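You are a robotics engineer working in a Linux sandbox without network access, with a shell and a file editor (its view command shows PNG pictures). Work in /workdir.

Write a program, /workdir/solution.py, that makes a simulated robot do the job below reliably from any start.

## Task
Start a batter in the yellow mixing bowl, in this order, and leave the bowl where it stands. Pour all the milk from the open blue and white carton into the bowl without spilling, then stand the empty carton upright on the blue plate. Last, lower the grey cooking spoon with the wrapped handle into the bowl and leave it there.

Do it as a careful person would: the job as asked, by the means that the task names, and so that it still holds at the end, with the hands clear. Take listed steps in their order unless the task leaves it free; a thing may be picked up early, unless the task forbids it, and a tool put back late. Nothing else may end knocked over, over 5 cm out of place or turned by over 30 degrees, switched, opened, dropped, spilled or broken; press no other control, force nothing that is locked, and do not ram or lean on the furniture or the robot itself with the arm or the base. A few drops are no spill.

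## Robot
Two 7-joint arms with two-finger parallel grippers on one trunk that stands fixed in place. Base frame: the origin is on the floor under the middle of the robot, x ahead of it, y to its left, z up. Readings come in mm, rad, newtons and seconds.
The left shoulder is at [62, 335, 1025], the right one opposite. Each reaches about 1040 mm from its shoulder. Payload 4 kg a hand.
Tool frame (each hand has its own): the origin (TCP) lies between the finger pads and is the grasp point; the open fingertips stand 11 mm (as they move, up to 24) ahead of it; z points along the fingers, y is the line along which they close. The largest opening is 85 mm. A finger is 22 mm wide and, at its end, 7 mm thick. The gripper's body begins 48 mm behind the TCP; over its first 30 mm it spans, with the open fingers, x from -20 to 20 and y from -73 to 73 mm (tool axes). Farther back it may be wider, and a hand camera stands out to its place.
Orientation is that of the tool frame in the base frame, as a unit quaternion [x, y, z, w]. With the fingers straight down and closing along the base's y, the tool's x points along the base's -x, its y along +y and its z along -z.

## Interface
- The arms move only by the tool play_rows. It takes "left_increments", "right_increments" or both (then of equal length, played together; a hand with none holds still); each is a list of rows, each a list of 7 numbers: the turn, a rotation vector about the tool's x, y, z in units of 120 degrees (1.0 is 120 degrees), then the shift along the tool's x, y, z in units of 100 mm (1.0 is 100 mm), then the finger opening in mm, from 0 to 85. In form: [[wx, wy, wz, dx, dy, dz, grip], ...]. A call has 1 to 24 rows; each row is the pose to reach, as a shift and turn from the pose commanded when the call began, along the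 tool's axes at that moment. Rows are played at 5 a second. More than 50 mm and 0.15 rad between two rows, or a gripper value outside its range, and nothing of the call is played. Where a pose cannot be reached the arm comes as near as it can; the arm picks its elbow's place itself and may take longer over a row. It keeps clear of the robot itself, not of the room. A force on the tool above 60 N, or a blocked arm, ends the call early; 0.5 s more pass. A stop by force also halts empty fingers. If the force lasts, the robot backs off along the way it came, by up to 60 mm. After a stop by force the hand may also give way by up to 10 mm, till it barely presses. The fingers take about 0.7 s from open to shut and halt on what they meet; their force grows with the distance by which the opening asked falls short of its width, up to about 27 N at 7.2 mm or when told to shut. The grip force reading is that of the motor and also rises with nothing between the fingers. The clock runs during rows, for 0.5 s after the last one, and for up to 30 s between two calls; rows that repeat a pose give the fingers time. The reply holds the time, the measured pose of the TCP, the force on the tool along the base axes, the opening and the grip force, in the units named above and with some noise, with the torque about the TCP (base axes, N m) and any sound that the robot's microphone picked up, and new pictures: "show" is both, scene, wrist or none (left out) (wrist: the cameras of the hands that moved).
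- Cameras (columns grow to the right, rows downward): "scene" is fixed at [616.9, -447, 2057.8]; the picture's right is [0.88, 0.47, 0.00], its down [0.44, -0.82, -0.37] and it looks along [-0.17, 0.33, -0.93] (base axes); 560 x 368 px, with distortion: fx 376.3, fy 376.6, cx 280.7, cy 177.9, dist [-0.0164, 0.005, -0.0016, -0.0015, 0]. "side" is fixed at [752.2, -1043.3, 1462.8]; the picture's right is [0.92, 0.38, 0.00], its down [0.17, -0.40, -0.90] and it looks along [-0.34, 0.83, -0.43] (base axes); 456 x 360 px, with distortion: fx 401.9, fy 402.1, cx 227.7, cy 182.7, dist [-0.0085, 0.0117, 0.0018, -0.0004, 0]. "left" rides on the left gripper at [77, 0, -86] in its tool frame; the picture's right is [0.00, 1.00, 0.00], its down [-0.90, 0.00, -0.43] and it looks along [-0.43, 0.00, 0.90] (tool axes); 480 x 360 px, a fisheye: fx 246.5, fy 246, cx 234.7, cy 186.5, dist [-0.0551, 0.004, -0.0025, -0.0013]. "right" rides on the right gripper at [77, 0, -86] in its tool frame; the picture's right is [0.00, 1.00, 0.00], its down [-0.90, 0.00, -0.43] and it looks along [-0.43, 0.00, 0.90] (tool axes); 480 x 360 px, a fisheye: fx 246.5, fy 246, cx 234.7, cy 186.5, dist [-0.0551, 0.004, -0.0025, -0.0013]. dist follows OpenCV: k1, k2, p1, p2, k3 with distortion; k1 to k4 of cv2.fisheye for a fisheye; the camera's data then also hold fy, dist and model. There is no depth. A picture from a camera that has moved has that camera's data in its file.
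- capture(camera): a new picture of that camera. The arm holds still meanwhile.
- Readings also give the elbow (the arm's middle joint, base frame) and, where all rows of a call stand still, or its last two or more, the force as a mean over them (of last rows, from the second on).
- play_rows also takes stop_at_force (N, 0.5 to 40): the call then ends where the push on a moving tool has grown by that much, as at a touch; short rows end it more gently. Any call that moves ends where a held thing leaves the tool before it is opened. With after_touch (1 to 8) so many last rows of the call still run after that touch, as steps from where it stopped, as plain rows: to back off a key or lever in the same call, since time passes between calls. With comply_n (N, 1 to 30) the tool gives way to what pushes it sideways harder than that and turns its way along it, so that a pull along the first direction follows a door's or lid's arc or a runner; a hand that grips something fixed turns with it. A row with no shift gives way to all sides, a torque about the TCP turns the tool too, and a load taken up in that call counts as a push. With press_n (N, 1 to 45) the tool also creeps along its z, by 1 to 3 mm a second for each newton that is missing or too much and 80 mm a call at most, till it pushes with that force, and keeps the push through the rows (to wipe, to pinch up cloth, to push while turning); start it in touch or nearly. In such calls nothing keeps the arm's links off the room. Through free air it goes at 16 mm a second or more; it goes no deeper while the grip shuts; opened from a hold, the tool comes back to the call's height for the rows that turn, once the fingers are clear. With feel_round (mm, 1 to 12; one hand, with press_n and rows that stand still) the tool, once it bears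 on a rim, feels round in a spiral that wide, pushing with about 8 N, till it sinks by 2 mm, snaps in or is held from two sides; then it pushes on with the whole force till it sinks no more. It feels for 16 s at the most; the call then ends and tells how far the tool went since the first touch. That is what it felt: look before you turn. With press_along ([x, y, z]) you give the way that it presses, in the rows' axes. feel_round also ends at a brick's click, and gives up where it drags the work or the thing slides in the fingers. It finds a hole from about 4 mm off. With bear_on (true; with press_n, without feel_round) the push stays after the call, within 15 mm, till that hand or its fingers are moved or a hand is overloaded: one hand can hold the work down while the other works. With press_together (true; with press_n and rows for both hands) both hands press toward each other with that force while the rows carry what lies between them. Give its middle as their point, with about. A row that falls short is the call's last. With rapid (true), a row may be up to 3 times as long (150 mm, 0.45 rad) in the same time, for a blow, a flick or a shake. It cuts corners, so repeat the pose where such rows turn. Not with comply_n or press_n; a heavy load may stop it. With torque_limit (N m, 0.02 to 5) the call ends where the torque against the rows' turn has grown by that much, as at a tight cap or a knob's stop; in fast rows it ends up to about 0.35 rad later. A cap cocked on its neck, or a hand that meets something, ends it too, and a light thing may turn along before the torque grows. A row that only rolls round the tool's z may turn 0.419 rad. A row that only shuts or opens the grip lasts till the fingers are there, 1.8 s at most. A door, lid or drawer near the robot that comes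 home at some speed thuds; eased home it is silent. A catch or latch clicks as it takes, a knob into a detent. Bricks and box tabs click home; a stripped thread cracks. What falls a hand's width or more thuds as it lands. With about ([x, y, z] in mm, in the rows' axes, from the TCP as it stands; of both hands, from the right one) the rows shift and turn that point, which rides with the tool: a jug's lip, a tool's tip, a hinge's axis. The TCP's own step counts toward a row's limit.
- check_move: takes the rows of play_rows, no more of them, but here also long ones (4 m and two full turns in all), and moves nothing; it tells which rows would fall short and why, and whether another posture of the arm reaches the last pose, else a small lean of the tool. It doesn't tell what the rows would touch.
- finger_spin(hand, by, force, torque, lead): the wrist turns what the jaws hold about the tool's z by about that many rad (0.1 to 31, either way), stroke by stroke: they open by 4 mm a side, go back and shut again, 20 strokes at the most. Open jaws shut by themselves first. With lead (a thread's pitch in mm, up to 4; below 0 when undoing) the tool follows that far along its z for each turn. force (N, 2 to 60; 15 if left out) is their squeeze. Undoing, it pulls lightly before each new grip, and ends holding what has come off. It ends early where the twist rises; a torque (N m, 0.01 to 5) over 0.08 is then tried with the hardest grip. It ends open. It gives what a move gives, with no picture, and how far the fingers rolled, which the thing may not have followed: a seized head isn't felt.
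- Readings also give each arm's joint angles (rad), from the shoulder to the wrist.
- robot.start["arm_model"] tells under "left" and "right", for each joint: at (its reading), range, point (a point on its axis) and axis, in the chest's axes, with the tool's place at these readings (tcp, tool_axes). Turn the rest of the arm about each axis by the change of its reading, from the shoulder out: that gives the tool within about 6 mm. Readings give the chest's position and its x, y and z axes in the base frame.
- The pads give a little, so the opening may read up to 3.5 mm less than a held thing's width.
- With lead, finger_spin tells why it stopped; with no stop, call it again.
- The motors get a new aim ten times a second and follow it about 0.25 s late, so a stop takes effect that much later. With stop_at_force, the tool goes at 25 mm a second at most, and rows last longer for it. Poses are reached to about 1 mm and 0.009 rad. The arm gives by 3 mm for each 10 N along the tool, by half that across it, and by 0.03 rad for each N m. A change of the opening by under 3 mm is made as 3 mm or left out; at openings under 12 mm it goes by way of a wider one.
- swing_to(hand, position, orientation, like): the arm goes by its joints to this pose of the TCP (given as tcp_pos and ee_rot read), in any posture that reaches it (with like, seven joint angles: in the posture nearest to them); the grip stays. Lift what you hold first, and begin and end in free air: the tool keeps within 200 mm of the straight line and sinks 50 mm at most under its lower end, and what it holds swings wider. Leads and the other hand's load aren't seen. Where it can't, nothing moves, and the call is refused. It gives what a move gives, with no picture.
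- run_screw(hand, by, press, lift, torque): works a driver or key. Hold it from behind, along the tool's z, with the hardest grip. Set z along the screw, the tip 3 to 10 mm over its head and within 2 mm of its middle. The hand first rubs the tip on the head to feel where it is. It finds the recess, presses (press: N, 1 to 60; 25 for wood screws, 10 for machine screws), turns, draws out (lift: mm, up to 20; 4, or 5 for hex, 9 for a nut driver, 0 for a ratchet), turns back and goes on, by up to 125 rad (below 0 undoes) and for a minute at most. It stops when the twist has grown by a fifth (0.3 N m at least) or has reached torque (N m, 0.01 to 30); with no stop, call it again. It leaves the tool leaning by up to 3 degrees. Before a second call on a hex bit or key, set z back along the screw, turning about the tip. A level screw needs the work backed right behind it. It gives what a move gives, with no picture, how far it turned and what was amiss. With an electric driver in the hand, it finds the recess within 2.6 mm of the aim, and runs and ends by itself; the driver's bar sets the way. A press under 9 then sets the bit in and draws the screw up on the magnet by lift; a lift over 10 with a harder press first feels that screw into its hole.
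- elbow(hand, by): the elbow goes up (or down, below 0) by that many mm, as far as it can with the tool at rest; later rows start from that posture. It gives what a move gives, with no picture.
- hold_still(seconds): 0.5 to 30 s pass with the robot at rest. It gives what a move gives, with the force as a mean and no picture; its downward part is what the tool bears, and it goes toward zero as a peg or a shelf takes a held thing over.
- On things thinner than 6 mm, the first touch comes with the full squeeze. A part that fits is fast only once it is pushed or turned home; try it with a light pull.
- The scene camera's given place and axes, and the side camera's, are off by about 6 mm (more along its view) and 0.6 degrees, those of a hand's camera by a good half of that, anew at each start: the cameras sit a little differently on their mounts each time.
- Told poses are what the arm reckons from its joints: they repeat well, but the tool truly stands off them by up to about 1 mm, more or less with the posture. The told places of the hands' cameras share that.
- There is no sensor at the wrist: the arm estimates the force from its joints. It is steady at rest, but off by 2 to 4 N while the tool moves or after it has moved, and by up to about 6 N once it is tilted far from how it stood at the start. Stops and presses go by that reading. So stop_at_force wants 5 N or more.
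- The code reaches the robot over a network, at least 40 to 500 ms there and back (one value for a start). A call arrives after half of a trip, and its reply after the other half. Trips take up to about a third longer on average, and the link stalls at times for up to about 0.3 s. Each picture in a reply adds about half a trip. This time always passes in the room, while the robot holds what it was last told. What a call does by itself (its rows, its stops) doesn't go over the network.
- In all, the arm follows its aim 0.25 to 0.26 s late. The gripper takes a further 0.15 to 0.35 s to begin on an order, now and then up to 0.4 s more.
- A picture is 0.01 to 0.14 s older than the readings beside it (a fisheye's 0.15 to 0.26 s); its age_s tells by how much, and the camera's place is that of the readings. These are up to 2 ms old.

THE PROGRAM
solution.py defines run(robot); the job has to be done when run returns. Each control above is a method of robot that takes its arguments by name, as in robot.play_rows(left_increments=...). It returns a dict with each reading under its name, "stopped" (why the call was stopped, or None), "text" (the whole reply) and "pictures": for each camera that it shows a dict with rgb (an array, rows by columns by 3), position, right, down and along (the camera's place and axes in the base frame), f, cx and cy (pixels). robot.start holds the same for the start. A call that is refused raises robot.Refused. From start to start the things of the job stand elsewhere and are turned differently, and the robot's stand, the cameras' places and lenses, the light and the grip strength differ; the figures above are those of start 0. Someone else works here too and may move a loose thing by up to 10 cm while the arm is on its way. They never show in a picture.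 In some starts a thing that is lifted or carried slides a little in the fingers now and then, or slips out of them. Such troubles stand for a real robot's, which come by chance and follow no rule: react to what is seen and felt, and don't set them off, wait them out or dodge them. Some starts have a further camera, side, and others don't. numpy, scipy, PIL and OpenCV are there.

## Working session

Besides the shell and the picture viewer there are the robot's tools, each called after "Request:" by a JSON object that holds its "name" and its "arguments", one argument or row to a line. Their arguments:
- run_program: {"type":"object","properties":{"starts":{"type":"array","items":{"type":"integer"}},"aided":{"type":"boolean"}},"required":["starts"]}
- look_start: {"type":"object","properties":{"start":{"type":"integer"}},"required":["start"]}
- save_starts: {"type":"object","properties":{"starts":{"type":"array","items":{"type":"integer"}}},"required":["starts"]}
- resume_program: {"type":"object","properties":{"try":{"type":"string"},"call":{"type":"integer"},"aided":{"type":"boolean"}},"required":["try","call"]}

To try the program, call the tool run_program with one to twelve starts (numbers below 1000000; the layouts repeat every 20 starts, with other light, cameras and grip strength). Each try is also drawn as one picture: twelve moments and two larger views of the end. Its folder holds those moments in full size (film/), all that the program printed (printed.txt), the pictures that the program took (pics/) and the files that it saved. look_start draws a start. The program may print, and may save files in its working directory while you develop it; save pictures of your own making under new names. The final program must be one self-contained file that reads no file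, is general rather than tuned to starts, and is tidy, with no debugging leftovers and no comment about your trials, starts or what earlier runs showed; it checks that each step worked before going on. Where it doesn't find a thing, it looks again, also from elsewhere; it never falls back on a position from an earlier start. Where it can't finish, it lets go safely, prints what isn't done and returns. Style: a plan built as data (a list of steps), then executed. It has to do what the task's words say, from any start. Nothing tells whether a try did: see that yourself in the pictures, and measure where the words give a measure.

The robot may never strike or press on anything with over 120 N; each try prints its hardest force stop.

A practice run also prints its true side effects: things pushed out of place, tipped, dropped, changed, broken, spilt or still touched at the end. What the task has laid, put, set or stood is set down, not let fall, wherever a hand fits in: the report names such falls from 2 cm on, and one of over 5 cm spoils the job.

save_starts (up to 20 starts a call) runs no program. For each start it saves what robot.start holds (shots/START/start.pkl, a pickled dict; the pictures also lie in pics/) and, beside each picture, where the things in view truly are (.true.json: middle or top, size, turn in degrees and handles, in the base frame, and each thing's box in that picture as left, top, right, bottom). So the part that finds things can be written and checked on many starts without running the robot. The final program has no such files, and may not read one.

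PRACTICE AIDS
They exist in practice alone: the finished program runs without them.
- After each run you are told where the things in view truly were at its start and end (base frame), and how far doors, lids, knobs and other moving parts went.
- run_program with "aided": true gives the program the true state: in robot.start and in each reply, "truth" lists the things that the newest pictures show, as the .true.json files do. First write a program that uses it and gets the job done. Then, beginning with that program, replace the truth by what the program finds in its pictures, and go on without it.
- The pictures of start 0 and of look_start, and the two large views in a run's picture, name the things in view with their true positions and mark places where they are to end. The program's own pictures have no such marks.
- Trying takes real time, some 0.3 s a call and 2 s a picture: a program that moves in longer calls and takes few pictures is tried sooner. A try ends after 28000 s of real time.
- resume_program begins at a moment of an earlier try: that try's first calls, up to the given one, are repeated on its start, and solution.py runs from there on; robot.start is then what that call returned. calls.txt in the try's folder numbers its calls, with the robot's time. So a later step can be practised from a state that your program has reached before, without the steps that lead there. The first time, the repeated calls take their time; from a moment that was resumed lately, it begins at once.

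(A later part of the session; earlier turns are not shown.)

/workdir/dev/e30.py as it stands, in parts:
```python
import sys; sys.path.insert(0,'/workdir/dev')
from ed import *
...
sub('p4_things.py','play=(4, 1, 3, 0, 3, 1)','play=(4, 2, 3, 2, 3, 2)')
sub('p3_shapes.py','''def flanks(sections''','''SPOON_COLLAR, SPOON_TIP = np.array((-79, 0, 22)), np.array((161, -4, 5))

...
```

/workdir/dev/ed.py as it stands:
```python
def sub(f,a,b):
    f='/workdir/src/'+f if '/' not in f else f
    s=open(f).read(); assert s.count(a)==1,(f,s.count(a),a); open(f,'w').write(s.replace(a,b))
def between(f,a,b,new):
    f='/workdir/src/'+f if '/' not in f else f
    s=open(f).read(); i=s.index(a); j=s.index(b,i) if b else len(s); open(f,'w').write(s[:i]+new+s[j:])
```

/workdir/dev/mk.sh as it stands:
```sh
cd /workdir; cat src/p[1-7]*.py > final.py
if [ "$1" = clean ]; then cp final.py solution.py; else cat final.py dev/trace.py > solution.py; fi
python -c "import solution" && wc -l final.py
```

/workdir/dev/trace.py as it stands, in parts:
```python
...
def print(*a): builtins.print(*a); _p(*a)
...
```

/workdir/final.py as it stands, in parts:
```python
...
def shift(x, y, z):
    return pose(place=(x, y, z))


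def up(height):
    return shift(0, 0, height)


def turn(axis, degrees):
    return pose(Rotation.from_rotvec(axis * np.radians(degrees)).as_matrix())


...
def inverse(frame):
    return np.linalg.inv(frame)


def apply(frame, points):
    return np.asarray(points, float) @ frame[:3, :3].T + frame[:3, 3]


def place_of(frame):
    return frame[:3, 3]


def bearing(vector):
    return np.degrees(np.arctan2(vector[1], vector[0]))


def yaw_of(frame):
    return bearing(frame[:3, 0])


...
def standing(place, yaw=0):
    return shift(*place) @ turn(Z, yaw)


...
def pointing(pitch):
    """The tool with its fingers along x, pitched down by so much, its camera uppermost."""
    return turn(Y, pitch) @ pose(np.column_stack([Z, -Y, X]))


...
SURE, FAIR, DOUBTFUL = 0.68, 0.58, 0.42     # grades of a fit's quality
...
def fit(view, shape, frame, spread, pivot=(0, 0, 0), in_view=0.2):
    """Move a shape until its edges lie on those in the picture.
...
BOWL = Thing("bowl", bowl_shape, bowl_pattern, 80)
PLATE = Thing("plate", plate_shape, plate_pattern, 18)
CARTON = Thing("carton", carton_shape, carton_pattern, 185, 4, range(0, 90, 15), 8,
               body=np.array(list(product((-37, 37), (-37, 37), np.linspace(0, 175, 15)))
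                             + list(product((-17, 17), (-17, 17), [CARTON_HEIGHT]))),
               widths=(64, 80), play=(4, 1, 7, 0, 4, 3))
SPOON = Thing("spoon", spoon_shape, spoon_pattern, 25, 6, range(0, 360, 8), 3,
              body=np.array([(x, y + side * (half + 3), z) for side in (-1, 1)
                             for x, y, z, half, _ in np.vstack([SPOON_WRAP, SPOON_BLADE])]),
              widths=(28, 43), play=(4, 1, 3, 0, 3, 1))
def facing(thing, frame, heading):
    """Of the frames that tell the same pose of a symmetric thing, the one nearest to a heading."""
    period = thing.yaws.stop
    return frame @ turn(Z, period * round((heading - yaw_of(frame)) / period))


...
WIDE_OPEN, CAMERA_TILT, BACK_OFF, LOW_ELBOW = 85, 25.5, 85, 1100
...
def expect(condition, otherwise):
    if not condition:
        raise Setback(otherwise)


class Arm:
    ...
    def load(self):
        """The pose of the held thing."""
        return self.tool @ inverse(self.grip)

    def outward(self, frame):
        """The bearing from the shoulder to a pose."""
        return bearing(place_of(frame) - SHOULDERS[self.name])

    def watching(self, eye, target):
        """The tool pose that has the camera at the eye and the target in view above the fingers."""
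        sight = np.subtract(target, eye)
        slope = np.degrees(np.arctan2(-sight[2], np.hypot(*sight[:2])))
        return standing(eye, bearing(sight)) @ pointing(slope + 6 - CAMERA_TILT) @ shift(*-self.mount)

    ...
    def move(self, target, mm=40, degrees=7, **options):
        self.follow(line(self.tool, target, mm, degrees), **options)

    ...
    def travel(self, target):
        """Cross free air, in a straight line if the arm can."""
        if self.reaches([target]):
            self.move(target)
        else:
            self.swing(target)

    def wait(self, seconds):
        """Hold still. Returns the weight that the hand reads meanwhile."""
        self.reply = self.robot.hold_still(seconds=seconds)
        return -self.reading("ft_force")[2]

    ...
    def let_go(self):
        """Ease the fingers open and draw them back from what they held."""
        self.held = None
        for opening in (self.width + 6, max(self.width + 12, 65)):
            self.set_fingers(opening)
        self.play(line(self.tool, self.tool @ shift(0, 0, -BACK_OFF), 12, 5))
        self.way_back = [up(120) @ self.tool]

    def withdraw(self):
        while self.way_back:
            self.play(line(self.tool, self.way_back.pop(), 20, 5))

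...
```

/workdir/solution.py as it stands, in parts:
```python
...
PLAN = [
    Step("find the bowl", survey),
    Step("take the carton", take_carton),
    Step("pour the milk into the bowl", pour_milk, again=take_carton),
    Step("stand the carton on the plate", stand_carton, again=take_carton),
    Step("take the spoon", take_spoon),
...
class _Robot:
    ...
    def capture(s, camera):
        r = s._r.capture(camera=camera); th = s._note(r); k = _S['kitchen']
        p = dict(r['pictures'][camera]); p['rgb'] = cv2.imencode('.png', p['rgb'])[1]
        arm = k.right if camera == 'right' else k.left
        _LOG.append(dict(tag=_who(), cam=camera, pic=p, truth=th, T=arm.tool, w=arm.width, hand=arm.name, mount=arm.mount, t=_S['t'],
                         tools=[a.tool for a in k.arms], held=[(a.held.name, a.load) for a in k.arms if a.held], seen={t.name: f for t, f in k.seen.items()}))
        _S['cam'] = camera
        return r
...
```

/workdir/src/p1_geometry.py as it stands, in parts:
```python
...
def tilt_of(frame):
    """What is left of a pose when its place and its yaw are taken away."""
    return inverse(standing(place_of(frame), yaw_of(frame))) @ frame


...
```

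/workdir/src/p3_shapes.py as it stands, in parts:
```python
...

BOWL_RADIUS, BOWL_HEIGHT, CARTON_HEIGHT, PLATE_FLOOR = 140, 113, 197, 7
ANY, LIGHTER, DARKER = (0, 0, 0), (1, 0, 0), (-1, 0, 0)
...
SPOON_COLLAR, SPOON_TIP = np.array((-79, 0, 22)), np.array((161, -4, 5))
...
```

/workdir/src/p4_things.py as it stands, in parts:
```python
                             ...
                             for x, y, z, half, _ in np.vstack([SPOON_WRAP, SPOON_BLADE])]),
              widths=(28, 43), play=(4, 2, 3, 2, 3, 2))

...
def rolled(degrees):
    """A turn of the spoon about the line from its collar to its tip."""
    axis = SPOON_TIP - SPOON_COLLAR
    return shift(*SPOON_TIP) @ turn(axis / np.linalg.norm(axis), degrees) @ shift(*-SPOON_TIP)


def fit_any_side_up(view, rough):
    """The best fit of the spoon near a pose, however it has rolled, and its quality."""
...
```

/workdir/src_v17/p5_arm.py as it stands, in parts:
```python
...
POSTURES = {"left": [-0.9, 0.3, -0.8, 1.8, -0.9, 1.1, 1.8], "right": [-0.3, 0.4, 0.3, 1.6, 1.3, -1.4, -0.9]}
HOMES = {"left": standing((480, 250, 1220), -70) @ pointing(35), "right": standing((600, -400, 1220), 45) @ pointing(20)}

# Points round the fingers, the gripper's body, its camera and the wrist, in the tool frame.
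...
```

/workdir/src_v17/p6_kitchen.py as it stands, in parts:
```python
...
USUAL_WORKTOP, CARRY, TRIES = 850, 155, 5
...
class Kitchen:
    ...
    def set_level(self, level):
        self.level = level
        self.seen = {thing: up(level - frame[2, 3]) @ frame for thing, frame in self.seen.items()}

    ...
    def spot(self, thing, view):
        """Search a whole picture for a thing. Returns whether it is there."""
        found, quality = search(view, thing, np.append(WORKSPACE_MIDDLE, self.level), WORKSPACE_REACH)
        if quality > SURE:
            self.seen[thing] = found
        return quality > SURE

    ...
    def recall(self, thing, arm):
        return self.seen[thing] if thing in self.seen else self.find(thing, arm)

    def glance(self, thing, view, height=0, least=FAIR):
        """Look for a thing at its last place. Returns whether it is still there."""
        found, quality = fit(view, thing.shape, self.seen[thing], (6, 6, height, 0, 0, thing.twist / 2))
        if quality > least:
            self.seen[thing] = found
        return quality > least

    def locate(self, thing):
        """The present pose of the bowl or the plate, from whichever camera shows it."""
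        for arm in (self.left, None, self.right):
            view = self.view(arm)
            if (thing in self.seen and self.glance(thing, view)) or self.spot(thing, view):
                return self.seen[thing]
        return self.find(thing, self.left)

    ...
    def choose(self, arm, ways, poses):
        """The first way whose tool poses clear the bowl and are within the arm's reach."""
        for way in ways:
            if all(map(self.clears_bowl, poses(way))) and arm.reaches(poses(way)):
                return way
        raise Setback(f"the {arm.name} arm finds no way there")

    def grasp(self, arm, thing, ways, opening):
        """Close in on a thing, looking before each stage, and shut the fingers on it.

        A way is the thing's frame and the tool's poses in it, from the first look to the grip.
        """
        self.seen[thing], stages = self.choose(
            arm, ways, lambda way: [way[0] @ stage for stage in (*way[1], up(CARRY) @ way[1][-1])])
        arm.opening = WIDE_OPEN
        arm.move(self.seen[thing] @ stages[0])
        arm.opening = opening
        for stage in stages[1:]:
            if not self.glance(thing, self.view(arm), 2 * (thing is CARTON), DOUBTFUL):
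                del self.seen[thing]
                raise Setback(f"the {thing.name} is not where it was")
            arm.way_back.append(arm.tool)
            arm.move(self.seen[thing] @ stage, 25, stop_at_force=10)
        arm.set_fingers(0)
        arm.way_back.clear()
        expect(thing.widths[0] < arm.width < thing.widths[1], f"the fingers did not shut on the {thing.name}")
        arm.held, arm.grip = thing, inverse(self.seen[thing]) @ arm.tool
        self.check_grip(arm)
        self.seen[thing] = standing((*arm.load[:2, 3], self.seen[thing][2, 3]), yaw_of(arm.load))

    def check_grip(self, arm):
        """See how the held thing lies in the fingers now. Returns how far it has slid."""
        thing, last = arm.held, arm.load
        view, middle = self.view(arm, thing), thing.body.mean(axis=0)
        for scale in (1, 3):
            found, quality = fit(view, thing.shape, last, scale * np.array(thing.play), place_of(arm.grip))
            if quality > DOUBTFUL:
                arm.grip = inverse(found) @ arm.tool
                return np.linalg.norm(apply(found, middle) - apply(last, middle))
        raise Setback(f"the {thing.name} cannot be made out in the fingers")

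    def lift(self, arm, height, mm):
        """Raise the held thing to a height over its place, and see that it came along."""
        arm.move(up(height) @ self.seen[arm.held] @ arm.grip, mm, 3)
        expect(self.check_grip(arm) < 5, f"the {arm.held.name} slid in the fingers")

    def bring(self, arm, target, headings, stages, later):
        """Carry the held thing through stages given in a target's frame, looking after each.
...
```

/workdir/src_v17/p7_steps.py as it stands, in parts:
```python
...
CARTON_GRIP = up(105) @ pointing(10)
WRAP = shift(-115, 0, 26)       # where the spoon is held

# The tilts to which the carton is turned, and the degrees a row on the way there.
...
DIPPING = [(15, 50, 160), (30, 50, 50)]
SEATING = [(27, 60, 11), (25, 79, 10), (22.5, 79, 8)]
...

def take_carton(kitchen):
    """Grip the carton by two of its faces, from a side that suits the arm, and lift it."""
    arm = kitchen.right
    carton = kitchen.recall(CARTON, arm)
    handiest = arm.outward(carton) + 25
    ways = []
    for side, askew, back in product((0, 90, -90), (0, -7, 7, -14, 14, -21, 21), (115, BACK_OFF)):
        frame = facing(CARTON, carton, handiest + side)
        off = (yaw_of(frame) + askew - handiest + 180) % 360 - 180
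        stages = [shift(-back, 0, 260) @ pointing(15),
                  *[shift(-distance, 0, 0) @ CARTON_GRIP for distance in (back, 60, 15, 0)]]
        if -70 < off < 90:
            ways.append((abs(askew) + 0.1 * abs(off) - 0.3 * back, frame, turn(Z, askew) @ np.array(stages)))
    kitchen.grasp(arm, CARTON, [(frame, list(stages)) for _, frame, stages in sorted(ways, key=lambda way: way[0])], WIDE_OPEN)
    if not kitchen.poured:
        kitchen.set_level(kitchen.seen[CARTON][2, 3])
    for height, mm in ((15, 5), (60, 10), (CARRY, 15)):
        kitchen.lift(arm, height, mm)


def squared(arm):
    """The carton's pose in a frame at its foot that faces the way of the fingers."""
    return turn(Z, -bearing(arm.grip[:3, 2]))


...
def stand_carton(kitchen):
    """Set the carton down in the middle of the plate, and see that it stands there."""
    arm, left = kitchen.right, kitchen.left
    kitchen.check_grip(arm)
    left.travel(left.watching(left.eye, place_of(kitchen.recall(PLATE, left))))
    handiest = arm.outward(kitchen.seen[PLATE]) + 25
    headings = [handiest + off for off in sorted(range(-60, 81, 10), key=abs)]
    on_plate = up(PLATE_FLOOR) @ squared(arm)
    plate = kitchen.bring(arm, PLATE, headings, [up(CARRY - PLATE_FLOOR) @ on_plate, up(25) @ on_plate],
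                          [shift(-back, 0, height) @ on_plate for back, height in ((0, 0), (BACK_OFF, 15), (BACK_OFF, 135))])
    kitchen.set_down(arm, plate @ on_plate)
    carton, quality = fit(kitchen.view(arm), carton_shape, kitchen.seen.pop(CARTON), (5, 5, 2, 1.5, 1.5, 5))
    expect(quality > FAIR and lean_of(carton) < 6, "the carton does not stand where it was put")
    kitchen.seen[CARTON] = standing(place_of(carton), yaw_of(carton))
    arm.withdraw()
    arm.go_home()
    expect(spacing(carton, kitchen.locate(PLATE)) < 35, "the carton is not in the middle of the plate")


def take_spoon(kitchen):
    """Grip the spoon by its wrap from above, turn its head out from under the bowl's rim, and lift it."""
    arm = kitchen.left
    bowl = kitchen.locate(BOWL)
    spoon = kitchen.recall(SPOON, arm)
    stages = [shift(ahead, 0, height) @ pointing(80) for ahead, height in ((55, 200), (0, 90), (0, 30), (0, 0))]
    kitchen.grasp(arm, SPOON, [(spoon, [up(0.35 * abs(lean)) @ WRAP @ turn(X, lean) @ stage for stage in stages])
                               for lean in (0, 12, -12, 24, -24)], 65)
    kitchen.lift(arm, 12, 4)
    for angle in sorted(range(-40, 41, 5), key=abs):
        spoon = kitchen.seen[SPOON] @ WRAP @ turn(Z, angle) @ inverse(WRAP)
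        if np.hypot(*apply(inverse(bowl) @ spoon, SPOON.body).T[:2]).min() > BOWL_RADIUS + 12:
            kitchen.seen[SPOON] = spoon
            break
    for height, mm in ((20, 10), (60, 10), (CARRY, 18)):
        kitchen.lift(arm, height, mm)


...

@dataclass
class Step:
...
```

```bash
cd /workdir; cat > dev/e31.py <<'E'
import sys; sys.path.insert(0,'/workdir/dev')
from ed import *
f='p6_kitchen.py'
sub(f,'''        found, quality = fit(view, thing.shape, self.seen[thing], (6, 6, height, 0, 0, thing.twist / 2))
''','''        last = self.seen[thing]
        found, quality = fit(view, thing.shape, last, (6, 6, height, 0, 0, thing.twist / 2), inverse(tilt_of(last)))
''')
sub(f,'''        A way is the thing's frame and the tool's poses in it, from the first look to the grip.
        """
        self.seen[thing], stages = self.choose(
            arm, ways, lambda way: [way[0] @ stage for stage in (*way[1], up(CARRY) @ way[1][-1])])
        arm.opening = WIDE_OPEN
        arm.move(self.seen[thing] @ stages[0])
        arm.opening = opening
        for stage in stages[1:]:
''','''        A way is a list of tool poses, from the first look to the grip.
        """
        way = self.choose(arm, ways, lambda way: [*way, up(CARRY) @ way[-1]])
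        arm.opening = WIDE_OPEN
        arm.move(way[0])
        arm.opening = opening
        for stage in inverse(self.seen[thing]) @ way[1:]:
''')
sub(f,'''        self.seen[thing] = standing((*arm.load[:2, 3], self.seen[thing][2, 3]), yaw_of(arm.load))
''','''        before = self.seen[thing]
        self.seen[thing] = standing((*arm.load[:2, 3], before[2, 3]), yaw_of(arm.load)) @ tilt_of(before)
''')
sub(f,'''        view, middle = self.view(arm, thing), thing.body.mean(axis=0)
        for scale in (1, 3):
            found, quality = fit(view, thing.shape, last, scale * np.array(thing.play), place_of(arm.grip))
''','''        view, middle = self.view(arm, thing), thing.body.mean(axis=0)
        for scale in (1, 3):
            found, quality = fit(view, thing.shape, last, scale * np.array(thing.play), shift(*place_of(arm.grip)))
''')
f='p7_steps.py'
between(f,'def take_carton','def squared','''def ways_to_carton(arm, carton):
    """The ways to take the carton by two of its faces, those that suit the arm best first."""
    handiest = arm.outward(carton) + 25
    ways = []
    for side, askew, back in product((0, 90, -90), (0, -7, 7, -14, 14, -21, 21), (115, BACK_OFF)):
        frame = facing(CARTON, carton, handiest + side) @ turn(Z, askew)
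        off = (yaw_of(frame) - handiest + 180) % 360 - 180
        stages = [shift(-back, 0, 260) @ pointing(15)]
        stages += [shift(-distance, 0, 0) @ CARTON_GRIP for distance in (back, 60, 15, 0)]
        if -70 < off < 90:
            ways.append((abs(askew) + 0.1 * abs(off) - 0.3 * back, frame @ stages))
    return [way for _, way in sorted(ways, key=lambda rated: rated[0])]


def take_carton(kitchen):
    """Grip the carton from the side and lift it."""
    arm = kitchen.right
    kitchen.grasp(arm, CARTON, ways_to_carton(arm, kitchen.recall(CARTON, arm)), WIDE_OPEN)
    if not kitchen.poured:
        kitchen.set_level(kitchen.seen[CARTON][2, 3])
    for height, mm in ((15, 5), (60, 10), (CARRY, 15)):
        kitchen.lift(arm, height, mm)


''')
sub(f,'''    return turn(Z, -bearing(arm.grip[:3, 2]))''','''    return turn(Z, -bearing(arm.grip[:3, 2]))''')
sub(f,'''    plate = kitchen.bring(arm, PLATE, headings, [up(CARRY - PLATE_FLOOR) @ on_plate, up(25) @ on_plate],
                          [shift(-back, 0, height) @ on_plate for back, height in ((0, 0), (BACK_OFF, 15), (BACK_OFF, 135))])
''','''    arriving = [up(height) @ on_plate for height in (CARRY - PLATE_FLOOR, 25)]
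    leaving = [shift(-back, 0, height) @ on_plate for back, height in ((0, 0), (BACK_OFF, 15), (BACK_OFF, 135))]
    plate = kitchen.bring(arm, PLATE, headings, arriving, leaving)
''')
sub(f,'''WRAP = shift(-115, 0, 26)       # where the spoon is held
''','''ONTO_WRAP = [shift(ahead, 0, height) @ pointing(80) for ahead, height in ((55, 200), (0, 90), (0, 30), (0, 0))]
''')
between(f,'def take_spoon','@dataclass','''def wrap_of(kitchen):
    """The level frame in which the spoon is gripped, with x along its wrap."""
    butt, middle, collar = apply(kitchen.seen[SPOON], [(-160, 0, 13), (-115, 0, 20), SPOON_COLLAR])
    return standing((*middle[:2], max(middle[2], kitchen.level + 20) + 6), bearing(collar - butt))


def look_over_spoon(kitchen):
    """See from close above how the spoon lies. After a fall, any side of it may be up."""
    arm = kitchen.left
    kitchen.recall(SPOON, arm)
    arm.opening = WIDE_OPEN
    arm.travel(wrap_of(kitchen) @ ONTO_WRAP[0])
    view = kitchen.view(arm)
    if not (kitchen.glance(SPOON, view, least=SURE) or kitchen.spot(SPOON, view)):
        found, quality = fit_any_side_up(view, kitchen.seen.pop(SPOON))
        expect(quality > FAIR, "the spoon is not where it was")
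        kitchen.seen[SPOON] = found


def out_from_under_rim(kitchen):
    """The spoon turned about its wrap till it can rise past the bowl, rather away from the worktop's edge."""
    spoon, wrap = kitchen.seen[SPOON], wrap_of(kitchen)
    free = []
    for sense in (1, -1):
        for angle in range(0, 50, 5):
            turned = wrap @ turn(Z, sense * angle) @ inverse(wrap) @ spoon
            room = np.hypot(*apply(inverse(kitchen.seen[BOWL]) @ turned, SPOON.body).T[:2]).min()
            if room > BOWL_RADIUS + 12:
                free.append(turned)
            if not BOWL_FOOT + 12 < room <= BOWL_RADIUS + 12:
                break
    return max(free, key=lambda frame: place_of(frame)[0], default=spoon)


def take_spoon(kitchen):
    """Grip the spoon by its wrap from above, free its head, and lift it."""
    arm = kitchen.left
    kitchen.locate(BOWL)
    look_over_spoon(kitchen)
    ways = [up(0.35 * abs(lean)) @ wrap_of(kitchen) @ turn(X, lean) @ ONTO_WRAP for lean in (0, 12, -12, 24, -24)]
    kitchen.grasp(arm, SPOON, ways, 65)
    kitchen.lift(arm, 12, 4)
    kitchen.seen[SPOON] = out_from_under_rim(kitchen)
    for height, mm in ((14, 10), (60, 10), (CARRY, 18)):
        kitchen.lift(arm, height, mm)


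def dipped(arm, pitch, reach, height):
    """The spoon's pose in the bowl's frame: right side up, unless it had to be taken another way."""
    roll = min(range(-180, 180, 5), key=lambda roll: (rolled(roll) @ arm.grip)[2, 2])
    return shift(reach, 0, height) @ turn(Y, pitch) @ shift(-161, 0, -1) @ rolled(roll if abs(roll) > 35 else 0)


def lay_spoon(kitchen):
    """Lower the spoon's head into the milk and rest its handle on the rim before letting go."""
    arm = kitchen.left
    dipping, seating = ([dipped(arm, *stage) for stage in stages] for stages in (DIPPING, SEATING))
    bowl = kitchen.bring(arm, BOWL, (-90, -75, -105, -60, -120, -45), dipping, seating)
    for stage, mm in zip(seating, (6, 3, 2)):
        arm.move(bowl @ stage @ arm.grip, mm, 1)
    arm.wait(3)
    resting = arm.load
    del kitchen.seen[SPOON]
    arm.let_go()
    arm.withdraw()
    arm.opening = WIDE_OPEN
    arm.travel(arm.watching(apply(bowl, (-210, -160, 430)), apply(bowl, (-70, 0, 90))))
    view = kitchen.view(arm)
    spoon, quality = fit(view, spoon_shape, resting, (4, 3, 3, 0, 3, 2), shift(*SPOON_COLLAR))
    if quality < FAIR:
        spoon, quality = fit_any_side_up(view, resting)
    tip = apply(inverse(bowl) @ spoon, SPOON_TIP)
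    expect(quality > FAIR and np.hypot(*tip[:2]) < 110 and tip[2] < 70, "the spoon does not lie in the bowl")


''')
sub('p3_shapes.py','BOWL_RADIUS, BOWL_HEIGHT, CARTON_HEIGHT, PLATE_FLOOR = 140, 113, 197, 7','BOWL_RADIUS, BOWL_FOOT, BOWL_HEIGHT, CARTON_HEIGHT, PLATE_FLOOR = 140, 90, 113, 197, 7')
E
python dev/e31.py; bash dev/mk.sh; awk 'length>120{print FILENAME": "FNR": "length}' src/*.py
cat > dev/t25.py <<'E'
import sys; sys.path.insert(0,'/workdir')
from final import *
import types
np.set_printoptions(precision=1,suppress=True)
for d in [(0,0),(5,0),(-5,-5),(0,-8),(0,8)]:
    k=types.SimpleNamespace(level=850,seen={BOWL:shift(538,-11,850),SPOON:standing((588+d[0],258+d[1],850),-112)})
    s=out_from_under_rim(k); print(d,place_of(s),yaw_of(s),place_of(wrap_of(k)),yaw_of(wrap_of(k)))
w=wrap_of(k)
k.seen[SPOON]=standing((588,258,850),-112); w=wrap_of(k)
for a in range(-20,40,5):
    t=w@turn(Z,a)@inverse(w)@k.seen[SPOON]; print(a,np.hypot(*apply(inverse(k.seen[BOWL])@t,SPOON.body).T[:2]).min())
E
python dev/t25.py
```

```text
1038 final.py
src/p5_arm.py: 8: 121
(0, 0) [656.9 252.6 850. ] -77.00000000000001 [631.1 364.6 876. ] -112.0
(5, 0) [652.1 250.7 850. ] -82.00000000000001 [636.1 364.6 876. ] -112.0
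(-5, -5) [651.9 247.6 850. ] -77.00000000000001 [626.1 359.6 876. ] -112.0
(0, -8) [656.9 244.6 850. ] -77.00000000000001 [631.1 356.6 876. ] -112.0
(0, 8) [647.1 258.7 850. ] -82.00000000000001 [631.1 372.6 876. ] -112.0
-20 180.15068671512168
-15 161.75028717191157
-10 144.9502526791194
-5 130.42824321674829
0 117.98696081403405
5 111.55296237266197
10 110.7701926250243
15 113.27072815333493
20 122.53008154616093
25 136.297109306937
30 151.22734820682112
35 169.31574647567373
```

```bash
cd /workdir; python - <<'E'
import sys; sys.path.insert(0,'dev')
from ed import *
sub('p5_arm.py','''HOMES = {"left": standing((480, 250, 1220), -70) @ pointing(35), "right": standing((600, -400, 1220), 45) @ pointing(20)}''','''HOMES = {"left": standing((480, 250, 1220), -70) @ pointing(35),
         "right": standing((600, -400, 1220), 45) @ pointing(20)}''')
E
cat > dev/resume.py <<'E'

_run2 = run
PLAN[1:4] = []
def run(robot):
    pics = {c: robot.capture(camera=c)["pictures"][c] for c in ("left", "right")}
    st = dict(robot.capture(camera="scene")); st["pictures"] = pics
    class R:
        start = st; Refused = robot.Refused
        def __getattr__(s, n): return getattr(robot, n)
    _run2(R())
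E
bash dev/mk.sh; cat dev/resume.py >> solution.py
```

```text
1039 final.py
```

Request:
{"name": "resume_program", "arguments": {
  "try": "017_start23",
  "call": 95,
  "aided": true
}}

```text
start 23: the program crashed; ended at 162 s after 3 calls; force stops 0; side effects: cooking spoon was dropped, not set down; grey cooking spoon was let fall 5 cm into its place; picture: runs/018_start23/film.png
truly, at the start (base frame, mm): blue milk carton middle [830.0, -247.0, 948.0], turned -36.0 degrees; yellow mixing bowl middle [538.0, -11.0, 906.0], turned 90.0 degrees; side plate middle [847.0, 8.0, 860.0], turned -39.0 degrees; grey cooking spoon middle [588.0, 258.0, 868.0], turned -112.0 degrees; carton cap middle [500.0, -220.0, 857.0], turned 90.0 degrees
truly, at the end (base frame, mm): blue milk carton middle [850.0, 13.0, 955.0], turned -32.0 degrees; yellow mixing bowl middle [538.0, -11.0, 906.0], turned 90.0 degrees; side plate middle [847.0, 8.0, 860.0], turned -40.0 degrees; grey cooking spoon middle [514.0, 316.0, 873.0], turned -129.0 degrees; carton cap middle [500.0, -220.0, 857.0], turned 90.0 degrees
truly, parts that move: middle shallow island drawer slides from 0 (shut) to 430 (open) mm: 0 at the start, 0 to 0 on the way, 0 at the end; left shallow island drawer slides from 0 (shut) to 430 (open) mm: 0 at the start, 0 to 0 on the way, 0 at the end
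Traceback (most recent call last):
  File "solution.py", line 1121, in run
    _run2(R())
    ~~~~~^^^^^
  File "solution.py", line 1110, in run
    try: _run(_Robot(robot))
         ~~~~^^^^^^^^^^^^^^^
  File "solution.py", line 1034, in run
    kitchen = Kitchen(robot)
  File "solution.py", line 1107, in _kinit
    def _kinit(s, robot): _init(s, robot); _S['kitchen'] = s
                          ~~~~~^^^^^^^^^^
  File "solution.py", line 649, in __init__
    self.left, self.right = self.arms = Arm(robot, "left"), Arm(robot, "right")
                                        ~~~^^^^^^^^^^^^^^^
  File "solution.py", line 528, in __init__
    fingers, quality = fit(view, finger_shape, self.tool, (4, 4, 4, 0, 0, 0))
                                               ^^^^^^^^^
  File "solution.py", line 536, in tool
    return pose(Rotation.from_quat(self.reading("ee_rot")).as_matrix(), self.reading("tcp_pos"))
                                   ~~~~~~~~~~~~^^^^^^^^^^
  File "solution.py", line 532, in reading
    return self.reply[f"{self.name}_{key}"]
           ~~~~~~~~~~^^^^^^^^^^^^^^^^^^^^^^
KeyError: 'left_ee_rot'
```

```bash
cd /workdir; sed -i 's/st = dict(robot.capture(camera="scene"))/st = dict(robot.hold_still(seconds=0.5))/' dev/resume.py; bash dev/mk.sh; cat dev/resume.py >> solution.py
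```

```text
1039 final.py
```

Request:
{"name": "resume_program", "arguments": {
  "try": "017_start23",
  "call": 95,
  "aided": true
}}

```text
start 23: the program ran to its end; ended at 344 s after 113 calls; force stops 0; side effects: cooking spoon was dropped, not set down; grey cooking spoon was let fall 5 cm into its place; picture: runs/019_start23/film.png
truly, at the start (base frame, mm): blue milk carton middle [830.0, -247.0, 948.0], turned -36.0 degrees; yellow mixing bowl middle [538.0, -11.0, 906.0], turned 90.0 degrees; side plate middle [847.0, 8.0, 860.0], turned -39.0 degrees; grey cooking spoon middle [588.0, 258.0, 868.0], turned -112.0 degrees; carton cap middle [500.0, -220.0, 857.0], turned 90.0 degrees
truly, at the end (base frame, mm): blue milk carton middle [850.0, 13.0, 955.0], turned -32.0 degrees; yellow mixing bowl middle [538.0, -11.0, 906.0], turned 90.0 degrees; side plate middle [847.0, 8.0, 860.0], turned -40.0 degrees; grey cooking spoon middle [510.0, 319.0, 873.0], turned -127.0 degrees; carton cap middle [500.0, -220.0, 857.0], turned 90.0 degrees
truly, parts that move: left shallow island drawer slides from 0 (shut) to 430 (open) mm: 0 at the start, 0 to 0 on the way, 0 at the end
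Trying to take the spoon: the fingers did not shut on the spoon.
Trying to take the spoon: the fingers did not shut on the spoon.
Trying to take the spoon: the fingers did not shut on the spoon.
Trying to take the spoon: the fingers did not shut on the spoon.
Trying to take the spoon: the fingers did not shut on the spoon.
Not done: take the spoon; lower the spoon into the bowl.
```

```bash
cd /workdir; cut -c1-200 runs/019_start23/trace.txt | head -50
```

```text
       #0 survey/spot scene search bowl q1.00 [539.2 -15.5 906.4] yaw 0 lean 0.0 ERR [ 1.2 -4.5  0.4] true yaw 90.0 tilt 0
       #0 survey/spot scene search plate q1.00 [846.    3.1 860. ] yaw 0 lean 0.0 ERR [-1.  -4.9  0. ] true yaw -40.0 tilt 0
       #0 survey/spot scene search carton q0.79 [849.1   9.8 948.3] yaw 59 lean 0.0 ERR [-0.9 -3.2 -6.7] true yaw -32.0 tilt 0
       #0 survey/spot scene search spoon q0.83 [508.9 309.7 868. ] yaw -131 lean 0.0 ERR [-5.1 -6.3 -5. ] true yaw -129.0 tilt 109
 166.3 survey/swing swing l [ 486  187 1137] w85.0 F[-1.9, -0.7, 0.7]  el [ 129  432 1427] [-0.9  0.3 -0.8  1.8 -0.9  1.2  1.8] 
 167.3 survey/swing swing r [ 600 -400 1220] w85.0 F[-0.6, 1.5, 0.7]  el [ 195 -383 1420] [-0.3  0.3  0.5  1.6  1.8 -1.5 -1.3] 
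       #1 survey/locate/glance left fit bowl q0.90 [540.9 -10.5 906.4] yaw 0 lean 0.0 ERR [2.9 0.5 0.4] true yaw 90.0 tilt 0
       #2 survey/glance left fit bowl q0.90 [540.6  -9.8 907.5] yaw 0 lean 0.0 ERR [2.6 1.2 1.5] true yaw 90.0 tilt 0
       #3 take_spoon/locate/glance left fit bowl q0.91 [540.5  -9.9 907.5] yaw 0 lean 0.0 ERR [2.5 1.1 1.5] true yaw 90.0 tilt 0
 172.0 take_spoon/look_over_spoon/travel play_ l [ 550  361 1078] w85.0 F[0.6, -0.2, -1.1]  el [ 275  440 1370] [-0.4  0.6 -0.7  1.   0.2  1.7  2.2] 
       #4 take_spoon/look_over_spoon/glance left fit spoon q0.32 [510.4 314.1 869.1] yaw -132 lean 0.0 ERR [-3.6 -1.9 -3.9] true yaw -129.0 tilt 109
       #4 take_spoon/look_over_spoon/spot left search spoon q0.38 [707.9 -59.3 869.1] yaw -71 lean 0.0 ERR [ 193.9 -375.3   -3.9] true yaw -129.0 tilt 109
       #4 take_spoon/look_over_spoon/fit_any_side_up left fit spoon q0.33 [510.9 317.  864.1] yaw -132 lean 9.1 ERR [-3.1  1.  -8.9] true yaw -129.0 tilt 109
       #4 take_spoon/look_over_spoon/fit_any_side_up left fit spoon q0.33 [510.3 316.5 864.5] yaw -132 lean 9.4 ERR [-3.7  0.5 -8.5] true yaw -129.0 tilt 109
       #4 take_spoon/look_over_spoon/fit_any_side_up left fit spoon q0.66 [511.6 314.1 869. ] yaw -129 lean 71.1 ERR [-2.4 -1.9 -4. ] true yaw -129.0 tilt 109
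       #4 take_spoon/look_over_spoon/fit_any_side_up left fit spoon q0.66 [511.6 314.  869. ] yaw -129 lean 71.3 ERR [-2.4 -2.  -4. ] true yaw -129.0 tilt 109
       #4 take_spoon/look_over_spoon/fit_any_side_up left fit spoon q0.70 [511.8 314.6 870.6] yaw -129 lean 112.1 ERR [-2.2 -1.4 -2.4] true yaw -129.0 tilt 109
       #4 take_spoon/look_over_spoon/fit_any_side_up left fit spoon q0.72 [511.7 314.6 871.1] yaw -129 lean 112.2 ERR [-2.3 -1.4 -1.9] true yaw -129.0 tilt 109
       #4 take_spoon/look_over_spoon/fit_any_side_up left fit spoon q0.39 [509.6 315.3 867.2] yaw -133 lean 172.3 ERR [-4.4 -0.7 -5.8] true yaw -129.0 tilt 109
       #4 take_spoon/look_over_spoon/fit_any_side_up left fit spoon q0.38 [509.4 315.2 867.6] yaw -133 lean 172.3 ERR [-4.6 -0.8 -5.4] true yaw -129.0 tilt 109
       #4 take_spoon/look_over_spoon/fit_any_side_up left fit spoon q0.23 [511.  311.3 866.8] yaw -128 lean 139.8 ERR [-3.  -4.7 -6.2] true yaw -129.0 tilt 109
       #4 take_spoon/look_over_spoon/fit_any_side_up left fit spoon q0.24 [510.9 312.1 864.4] yaw -128 lean 140.8 ERR [-3.1 -3.9 -8.6] true yaw -129.0 tilt 109
       #4 take_spoon/look_over_spoon/fit_any_side_up left fit spoon q0.28 [512.4 311.2 864.6] yaw -131 lean 23.6 ERR [-1.6 -4.8 -8.4] true yaw -129.0 tilt 109
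       #4 take_spoon/look_over_spoon/fit_any_side_up left fit spoon q0.29 [513.1 311.8 863.3] yaw -130 lean 25.1 ERR [-0.9 -4.2 -9.7] true yaw -129.0 tilt 109
 174.8 take_spoon/grasp play_ l [ 544  367 1076] w85.0 F[0.9, -0.6, -1.4]  el [ 267  443 1373] [-0.5  0.6 -0.7  1.1  0.2  1.7  2.2] 
       #5 take_spoon/grasp/glance left fit spoon q0.73 [511.4 314.  871.1] yaw -129 lean 112.2 ERR [-2.6 -2.  -1.9] true yaw -129.0 tilt 109
 180.8 take_spoon/grasp play_ l [581 406 967] w65.1 F[-0.5, -0.3, -0.9]  el [ 312  473 1330] [-0.5  0.8 -0.6  1.1  0.3  1.5  2.3] 
       #6 take_spoon/grasp/glance left fit spoon q0.75 [512.3 315.  871.1] yaw -129 lean 112.2 ERR [-1.7 -1.  -1.9] true yaw -129.0 tilt 109
 184.5 take_spoon/grasp play_ l [583 405 907] w65.1 F[1.4, 0.0, -0.7]  el [ 325  482 1314] [-0.5  0.8 -0.6  1.2  0.3  1.3  2.3] 
       #7 take_spoon/grasp/glance left fit spoon q0.73 [512.8 315.4 871.1] yaw -129 lean 112.2 ERR [-1.2 -0.6 -1.9] true yaw -129.0 tilt 109
 186.9 take_spoon/grasp play_ l [583 407 877] w65.1 F[1.1, -0.4, -0.4]  el [ 334  487 1303] [-0.5  0.9 -0.6  1.3  0.3  1.3  2.3] 
 188.7 take_spoon/grasp/set_fingers play_ l [583 407 877] w26.9 F[1.4, -1.2, -1.0]  el [ 335  487 1303] [-0.5  0.9 -0.6  1.3  0.3  1.3  2.3] 
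Trying to take the spoon: the fingers did not shut on the spoon.
 190.1 make_safe/let_go/set_fingers play_ l [583 407 877] w33.1 F[1.1, -1.2, -1.4]  el [ 335  487 1303] [-0.5  0.9 -0.6  1.3  0.3  1.3  2.3] 
 191.7 make_safe/let_go/set_fingers play_ l [583 407 877] w65.1 F[1.0, -1.3, -1.4]  el [ 335  487 1303] [-0.5  0.9 -0.6  1.3  0.3  1.3  2.3] 
 194.0 make_safe/let_go play_ l [594 417 961] w65.1 F[1.4, -0.8, -1.3]  el [ 323  477 1319] [-0.5  0.8 -0.6  1.1  0.3  1.5  2.3] 
 196.2 make_safe/withdraw play_ l [ 594  418 1081] w65.1 F[0.8, -0.1, -0.1]  el [ 323  453 1330] [-0.4  0.8 -0.6  0.7  0.3  1.9  2.3] 
 197.8 make_safe/go_home play_ l [ 593  417 1130] w85.0 F[1.4, -0.7, -2.0]  el [ 338  420 1328] [-0.3  0.8 -0.3  0.5  0.1  2.1  2.4] 
 201.6 make_safe/go_home/swing swing l [ 480  250 1220] w85.0 F[-1.7, -0.3, 0.5]  el [  93  405 1438] [-1.1  0.2 -0.8  1.6 -0.8  1.4  1.6] 
 202.6 make_safe/go_home play_ r [ 600 -400 1220] w85.0 F[0.1, 1.2, -0.2]  el [ 195 -383 1420] [-0.3  0.3  0.5  1.6  1.8 -1.5 -1.3] 
 203.5 make_safe/go_home/swing swing r [ 600 -400 1220] w85.0 F[0.2, 1.3, -0.2]  el [ 195 -383 1420] [-0.3  0.3  0.5  1.6  1.8 -1.5 -1.3] 
       #8 take_spoon/locate/glance left fit bowl q0.99 [541.9 -11.2 907.5] yaw 0 lean 0.0 ERR [ 3.9 -0.2  1.5] true yaw 90.0 tilt 0
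 207.4 take_spoon/look_over_spoon/travel play_ l [ 544  368 1076] w85.0 F[0.6, 0.1, -0.1]  el [ 271  450 1369] [-0.5  0.6 -0.7  1.   0.2  1.7  2.2] 
       #9 take_spoon/look_over_spoon/glance left fit spoon q0.71 [511.  315.1 871.1] yaw -128 lean 112.2 ERR [-2.  -1.9 -1.9] true yaw -129.0 tilt 109
 209.2 take_spoon/grasp play_ l [ 543  367 1077] w85.0 F[1.8, -1.2, 0.0]  el [ 268  448 1371] [-0.5  0.6 -0.7  1.1  0.3  1.7  2.2] 
       #10 take_spoon/grasp/glance left fit spoon q0.76 [510.6 314.7 871.1] yaw -128 lean 112.2 ERR [-2.4 -2.3 -1.9] true yaw -129.0 tilt 109
 215.3 take_spoon/grasp play_ l [579 406 967] w65.1 F[0.9, 0.0, -1.3]  el [ 309  479 1330] [-0.5  0.8 -0.7  1.1  0.3  1.5  2.3] 
       #11 take_spoon/grasp/glance left fit spoon q0.75 [511.2 315.9 871.1] yaw -128 lean 112.2 ERR [-1.8 -1.1 -1.9] true yaw -129.0 tilt 109
 218.9 take_spoon/grasp play_ l [581 406 907] w65.1 F[-0.8, -0.2, -1.0]  el [ 325  489 1311] [-0.5  0.8 -0.6  1.2  0.3  1.4  2.3] 
       #12 take_spoon/grasp/glance left fit spoon q0.73 [512.  316.2 871.1] yaw -128 lean 112.2 ERR [-1.  -0.8 -1.9] true yaw -129.0 tilt 109
```

```bash
cd /workdir; sed -i 's/widths=(28, 43)/widths=(22, 43)/' src/p4_things.py; bash dev/mk.sh; cat dev/resume.py >> solution.py
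```

```text
1039 final.py
```

Request:
{"name": "resume_program", "arguments": {
  "try": "017_start23",
  "call": 95,
  "aided": true
}}

```text
start 23: the program ran to its end; ended at 230 s after 51 calls; force stops 0; side effects: none; picture: runs/020_start23/film.png
truly, at the start (base frame, mm): blue milk carton middle [830.0, -247.0, 948.0], turned -36.0 degrees; yellow mixing bowl middle [538.0, -11.0, 906.0], turned 90.0 degrees; side plate middle [847.0, 8.0, 860.0], turned -39.0 degrees; grey cooking spoon middle [588.0, 258.0, 868.0], turned -112.0 degrees; carton cap middle [500.0, -220.0, 857.0], turned 90.0 degrees
truly, at the end (base frame, mm): blue milk carton middle [850.0, 13.0, 955.0], turned -32.0 degrees; yellow mixing bowl middle [538.0, -13.0, 906.0], turned 90.0 degrees; side plate middle [847.0, 8.0, 860.0], turned -40.0 degrees; grey cooking spoon middle [545.0, 54.0, 937.0], turned -90.0 degrees; carton cap middle [500.0, -220.0, 857.0], turned 90.0 degrees
truly, parts that move: left shallow island drawer slides from 0 (shut) to 430 (open) mm: 0 at the start, 0 to 0 on the way, 0 at the end
The milk and the spoon are in the bowl, and the carton stands on the plate.
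```

```bash
cd /workdir; cut -c1-170 runs/020_start23/trace.txt | tail -42
```

```text
 192.0 take_spoon/lift play_ l [584 406 887] w26.9 F[0.0, -0.8, -3.3]  el [ 328  494 1304] [-0.5  0.9 -0.6  1.2  0.3  1.3  2.3] 
       #10 take_spoon/lift/check_grip left fit spoon q0.83 [512.8 314.5 884.4] yaw -128 lean 113.7 ERR [-1.2 -0.5 -1.6] true yaw -129.0 tilt 110
 194.2 take_spoon/lift play_ l [584 407 935] w26.9 F[1.4, -0.4, -1.3]  el [ 319  488 1316] [-0.5  0.8 -0.6  1.2  0.3  1.4  2.3] 
       #11 take_spoon/lift/check_grip left fit spoon q0.83 [511.8 316.2 934.5] yaw -129 lean 113.1 ERR [-2.2 -0.8  1.5] true yaw -129.0 tilt 110
 196.7 take_spoon/lift play_ l [ 585  408 1028] w26.9 F[1.2, -1.0, -1.8]  el [ 305  470 1337] [-0.5  0.7 -0.6  1.   0.3  1.7  2.3] 
       #12 take_spoon/lift/check_grip left fit spoon q0.83 [ 513.1  316.1 1025.9] yaw -128 lean 113.2 ERR [-1.9 -0.9  0.9] true yaw -129.0 tilt 110
       #13 lay_spoon/bring/locate/glance left fit bowl q0.00 [540.5 -10.1 907.4] yaw 0 lean 0.0 ERR [2.5 0.9 1.4] true yaw 90.0 tilt 0
       #13 lay_spoon/bring/locate/spot left search bowl q0.00 [522.   24.  907.4] yaw 0 lean 0.0 ERR [-16.   35.    1.4] true yaw 90.0 tilt 0
       #14 lay_spoon/bring/locate/glance scene fit bowl q1.00 [540.8 -10.1 907.4] yaw 0 lean 0.0 ERR [2.8 0.9 1.4] true yaw 90.0 tilt 0
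 201.3 lay_spoon/bring play_ l [ 547  198 1112] w26.9 F[1.0, -0.1, -1.7]  el [ 270  307 1389] [ 0.1  0.5 -0.5  1.   0.4  1.7  1.3] 
       #15 lay_spoon/bring/check_grip left fit spoon q0.92 [ 536.6   91.6 1067.7] yaw -96 lean 111.4 ERR [ 0.6 -1.4 -0.3] true yaw -96.0 tilt 109
       #16 lay_spoon/bring/locate/glance left fit bowl q0.88 [539.3 -10.2 907.4] yaw 0 lean 0.0 ERR [1.3 0.8 1.4] true yaw 90.0 tilt 0
 203.9 lay_spoon/bring play_ l [ 546  163 1065] w26.9 F[2.5, 0.7, -1.5]  el [ 300  241 1359] [ 0.4  0.7 -0.4  1.   0.6  1.8  1.1] 
       #17 lay_spoon/bring/check_grip left fit spoon q0.92 [537.5  72.  994.3] yaw -96 lean 107.8 ERR [ 0.5 -0.  -2.7] true yaw -96.0 tilt 106
       #18 lay_spoon/bring/locate/glance left fit bowl q0.83 [538.5 -10.9 907.4] yaw 0 lean 0.0 ERR [0.5 0.1 1.4] true yaw 90.0 tilt 0
 207.4 lay_spoon play_ l [ 544  161 1016] w26.9 F[0.4, 0.6, -0.7]  el [ 307  255 1357] [ 0.3  0.7 -0.4  1.1  0.6  1.6  1. ] 
 209.4 lay_spoon play_ l [ 544  147 1007] w26.9 F[0.5, 2.2, -0.9]  el [ 308  254 1356] [ 0.3  0.7 -0.5  1.1  0.6  1.6  1. ] 
      TRUTH moved bowl [538.0, -12.0, 906.0] 90.0 -> [538.0, -11.0, 910.0] 90.0 3
 211.8 lay_spoon play_ l [ 546  154 1001] w26.9 F[-1.0, 5.3, 11.7]  el [ 306  268 1361] [ 0.3  0.7 -0.5  1.2  0.5  1.5  1. ] 
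 215.6 lay_spoon/wait hold_ r [ 600 -400 1220] w85.0 F[-0.5, 1.0, -0.3]  el [ 195 -383 1420] [-0.3  0.3  0.5  1.6  1.8 -1.5 -1.3] 
      TRUTH moved bowl [539.0, -11.0, 910.0] 90.0 -> [538.0, -13.0, 906.0] 90.0 0
      TRUTH moved spoon [536.0, 54.0, 944.0] -96.0 -> [543.0, 52.0, 938.0] -92.0 46
 217.9 lay_spoon/let_go/set_fingers play_ l [ 546  153 1001] w33.1 F[1.5, -0.3, -1.2]  el [ 306  267 1360] [ 0.3  0.7 -0.5  1.2  0.5  1.5  1. ] 
 219.5 lay_spoon/let_go/set_fingers play_ l [ 546  153 1001] w65.1 F[1.5, -0.1, -1.0]  el [ 306  267 1361] [ 0.3  0.7 -0.5  1.2  0.5  1.5  1. ] 
 221.8 lay_spoon/let_go play_ l [ 542  127 1074] w65.1 F[1.3, -1.4, -0.6]  el [ 299  249 1362] [ 0.3  0.6 -0.5  1.   0.5  1.8  1.1] 
 224.8 lay_spoon/withdraw play_ l [ 542  127 1177] w65.1 F[0.0, -0.4, -2.0]  el [ 272  166 1349] [0.7 0.7 0.5 0.5 0.  2.1 1.5] 
 228.2 lay_spoon/travel play_ l [ 405  183 1166] w85.0 F[-1.9, -1.2, 0.7]  el [ -59  430 1416] [ 0.7 -0.4  0.4  2.1 -0.3  0.7  0.8] 
 229.2 lay_spoon/travel play_ l [ 394  187 1165] w85.0 F[-2.1, -1.6, 1.6]  el [ -83  444 1404] [ 0.6 -0.5  0.4  2.1 -0.4  0.6  0.7] 
       #19 lay_spoon left fit spoon q0.25 [537.7  61.6 941.7] yaw -94 lean 110.6 ERR [-7.3  7.6  4.7] true yaw -90.0 tilt 20
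       #19 lay_spoon/fit_any_side_up left fit spoon q0.30 [534.8  61.2 941.4] yaw -93 lean 110.4 ERR [-10.2   7.2   4.4] true yaw -90.0 tilt 20
       #19 lay_spoon/fit_any_side_up left fit spoon q0.33 [534.9  61.6 941.4] yaw -93 lean 110.1 ERR [-10.1   7.6   4.4] true yaw -90.0 tilt 20
       #19 lay_spoon/fit_any_side_up left fit spoon q0.49 [549.6  56.5 948.5] yaw -91 lean 134.8 ERR [ 4.6  2.5 11.5] true yaw -90.0 tilt 20
       #19 lay_spoon/fit_any_side_up left fit spoon q0.80 [546.8  56.8 946.1] yaw -85 lean 118.1 ERR [1.8 2.8 9.1] true yaw -90.0 tilt 20
       #19 lay_spoon/fit_any_side_up left fit spoon q0.80 [548.   56.  944.2] yaw -85 lean 118.8 ERR [3.  2.  7.2] true yaw -90.0 tilt 20
       #19 lay_spoon/fit_any_side_up left fit spoon q0.79 [548.3  55.7 943.5] yaw -86 lean 118.8 ERR [3.3 1.7 6.5] true yaw -90.0 tilt 20
       #19 lay_spoon/fit_any_side_up left fit spoon q0.49 [537.2  59.1 954.1] yaw -90 lean 67.1 ERR [-7.8  5.1 17.1] true yaw -90.0 tilt 20
       #19 lay_spoon/fit_any_side_up left fit spoon q0.58 [529.7  59.7 963.7] yaw -92 lean 77.5 ERR [-15.3   5.7  26.7] true yaw -90.0 tilt 20
       #19 lay_spoon/fit_any_side_up left fit spoon q0.90 [552.3  51.7 931.3] yaw -90 lean 19.0 ERR [ 7.3 -2.3 -5.7] true yaw -90.0 tilt 20
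       #19 lay_spoon/fit_any_side_up left fit spoon q0.87 [552.4  51.6 931. ] yaw -90 lean 18.9 ERR [ 7.4 -2.4 -6. ] true yaw -90.0 tilt 20
       #19 lay_spoon/fit_any_side_up left fit spoon q0.60 [555.   48.9 930.2] yaw -92 lean 26.1 ERR [10.  -5.1 -6.8] true yaw -90.0 tilt 20
       #19 lay_spoon/fit_any_side_up left fit spoon q0.80 [555.7  48.1 926.9] yaw -92 lean 21.5 ERR [ 10.7  -5.9 -10.1] true yaw -90.0 tilt 20
The milk and the spoon are in the bowl, and the carton stands on the plate.
```

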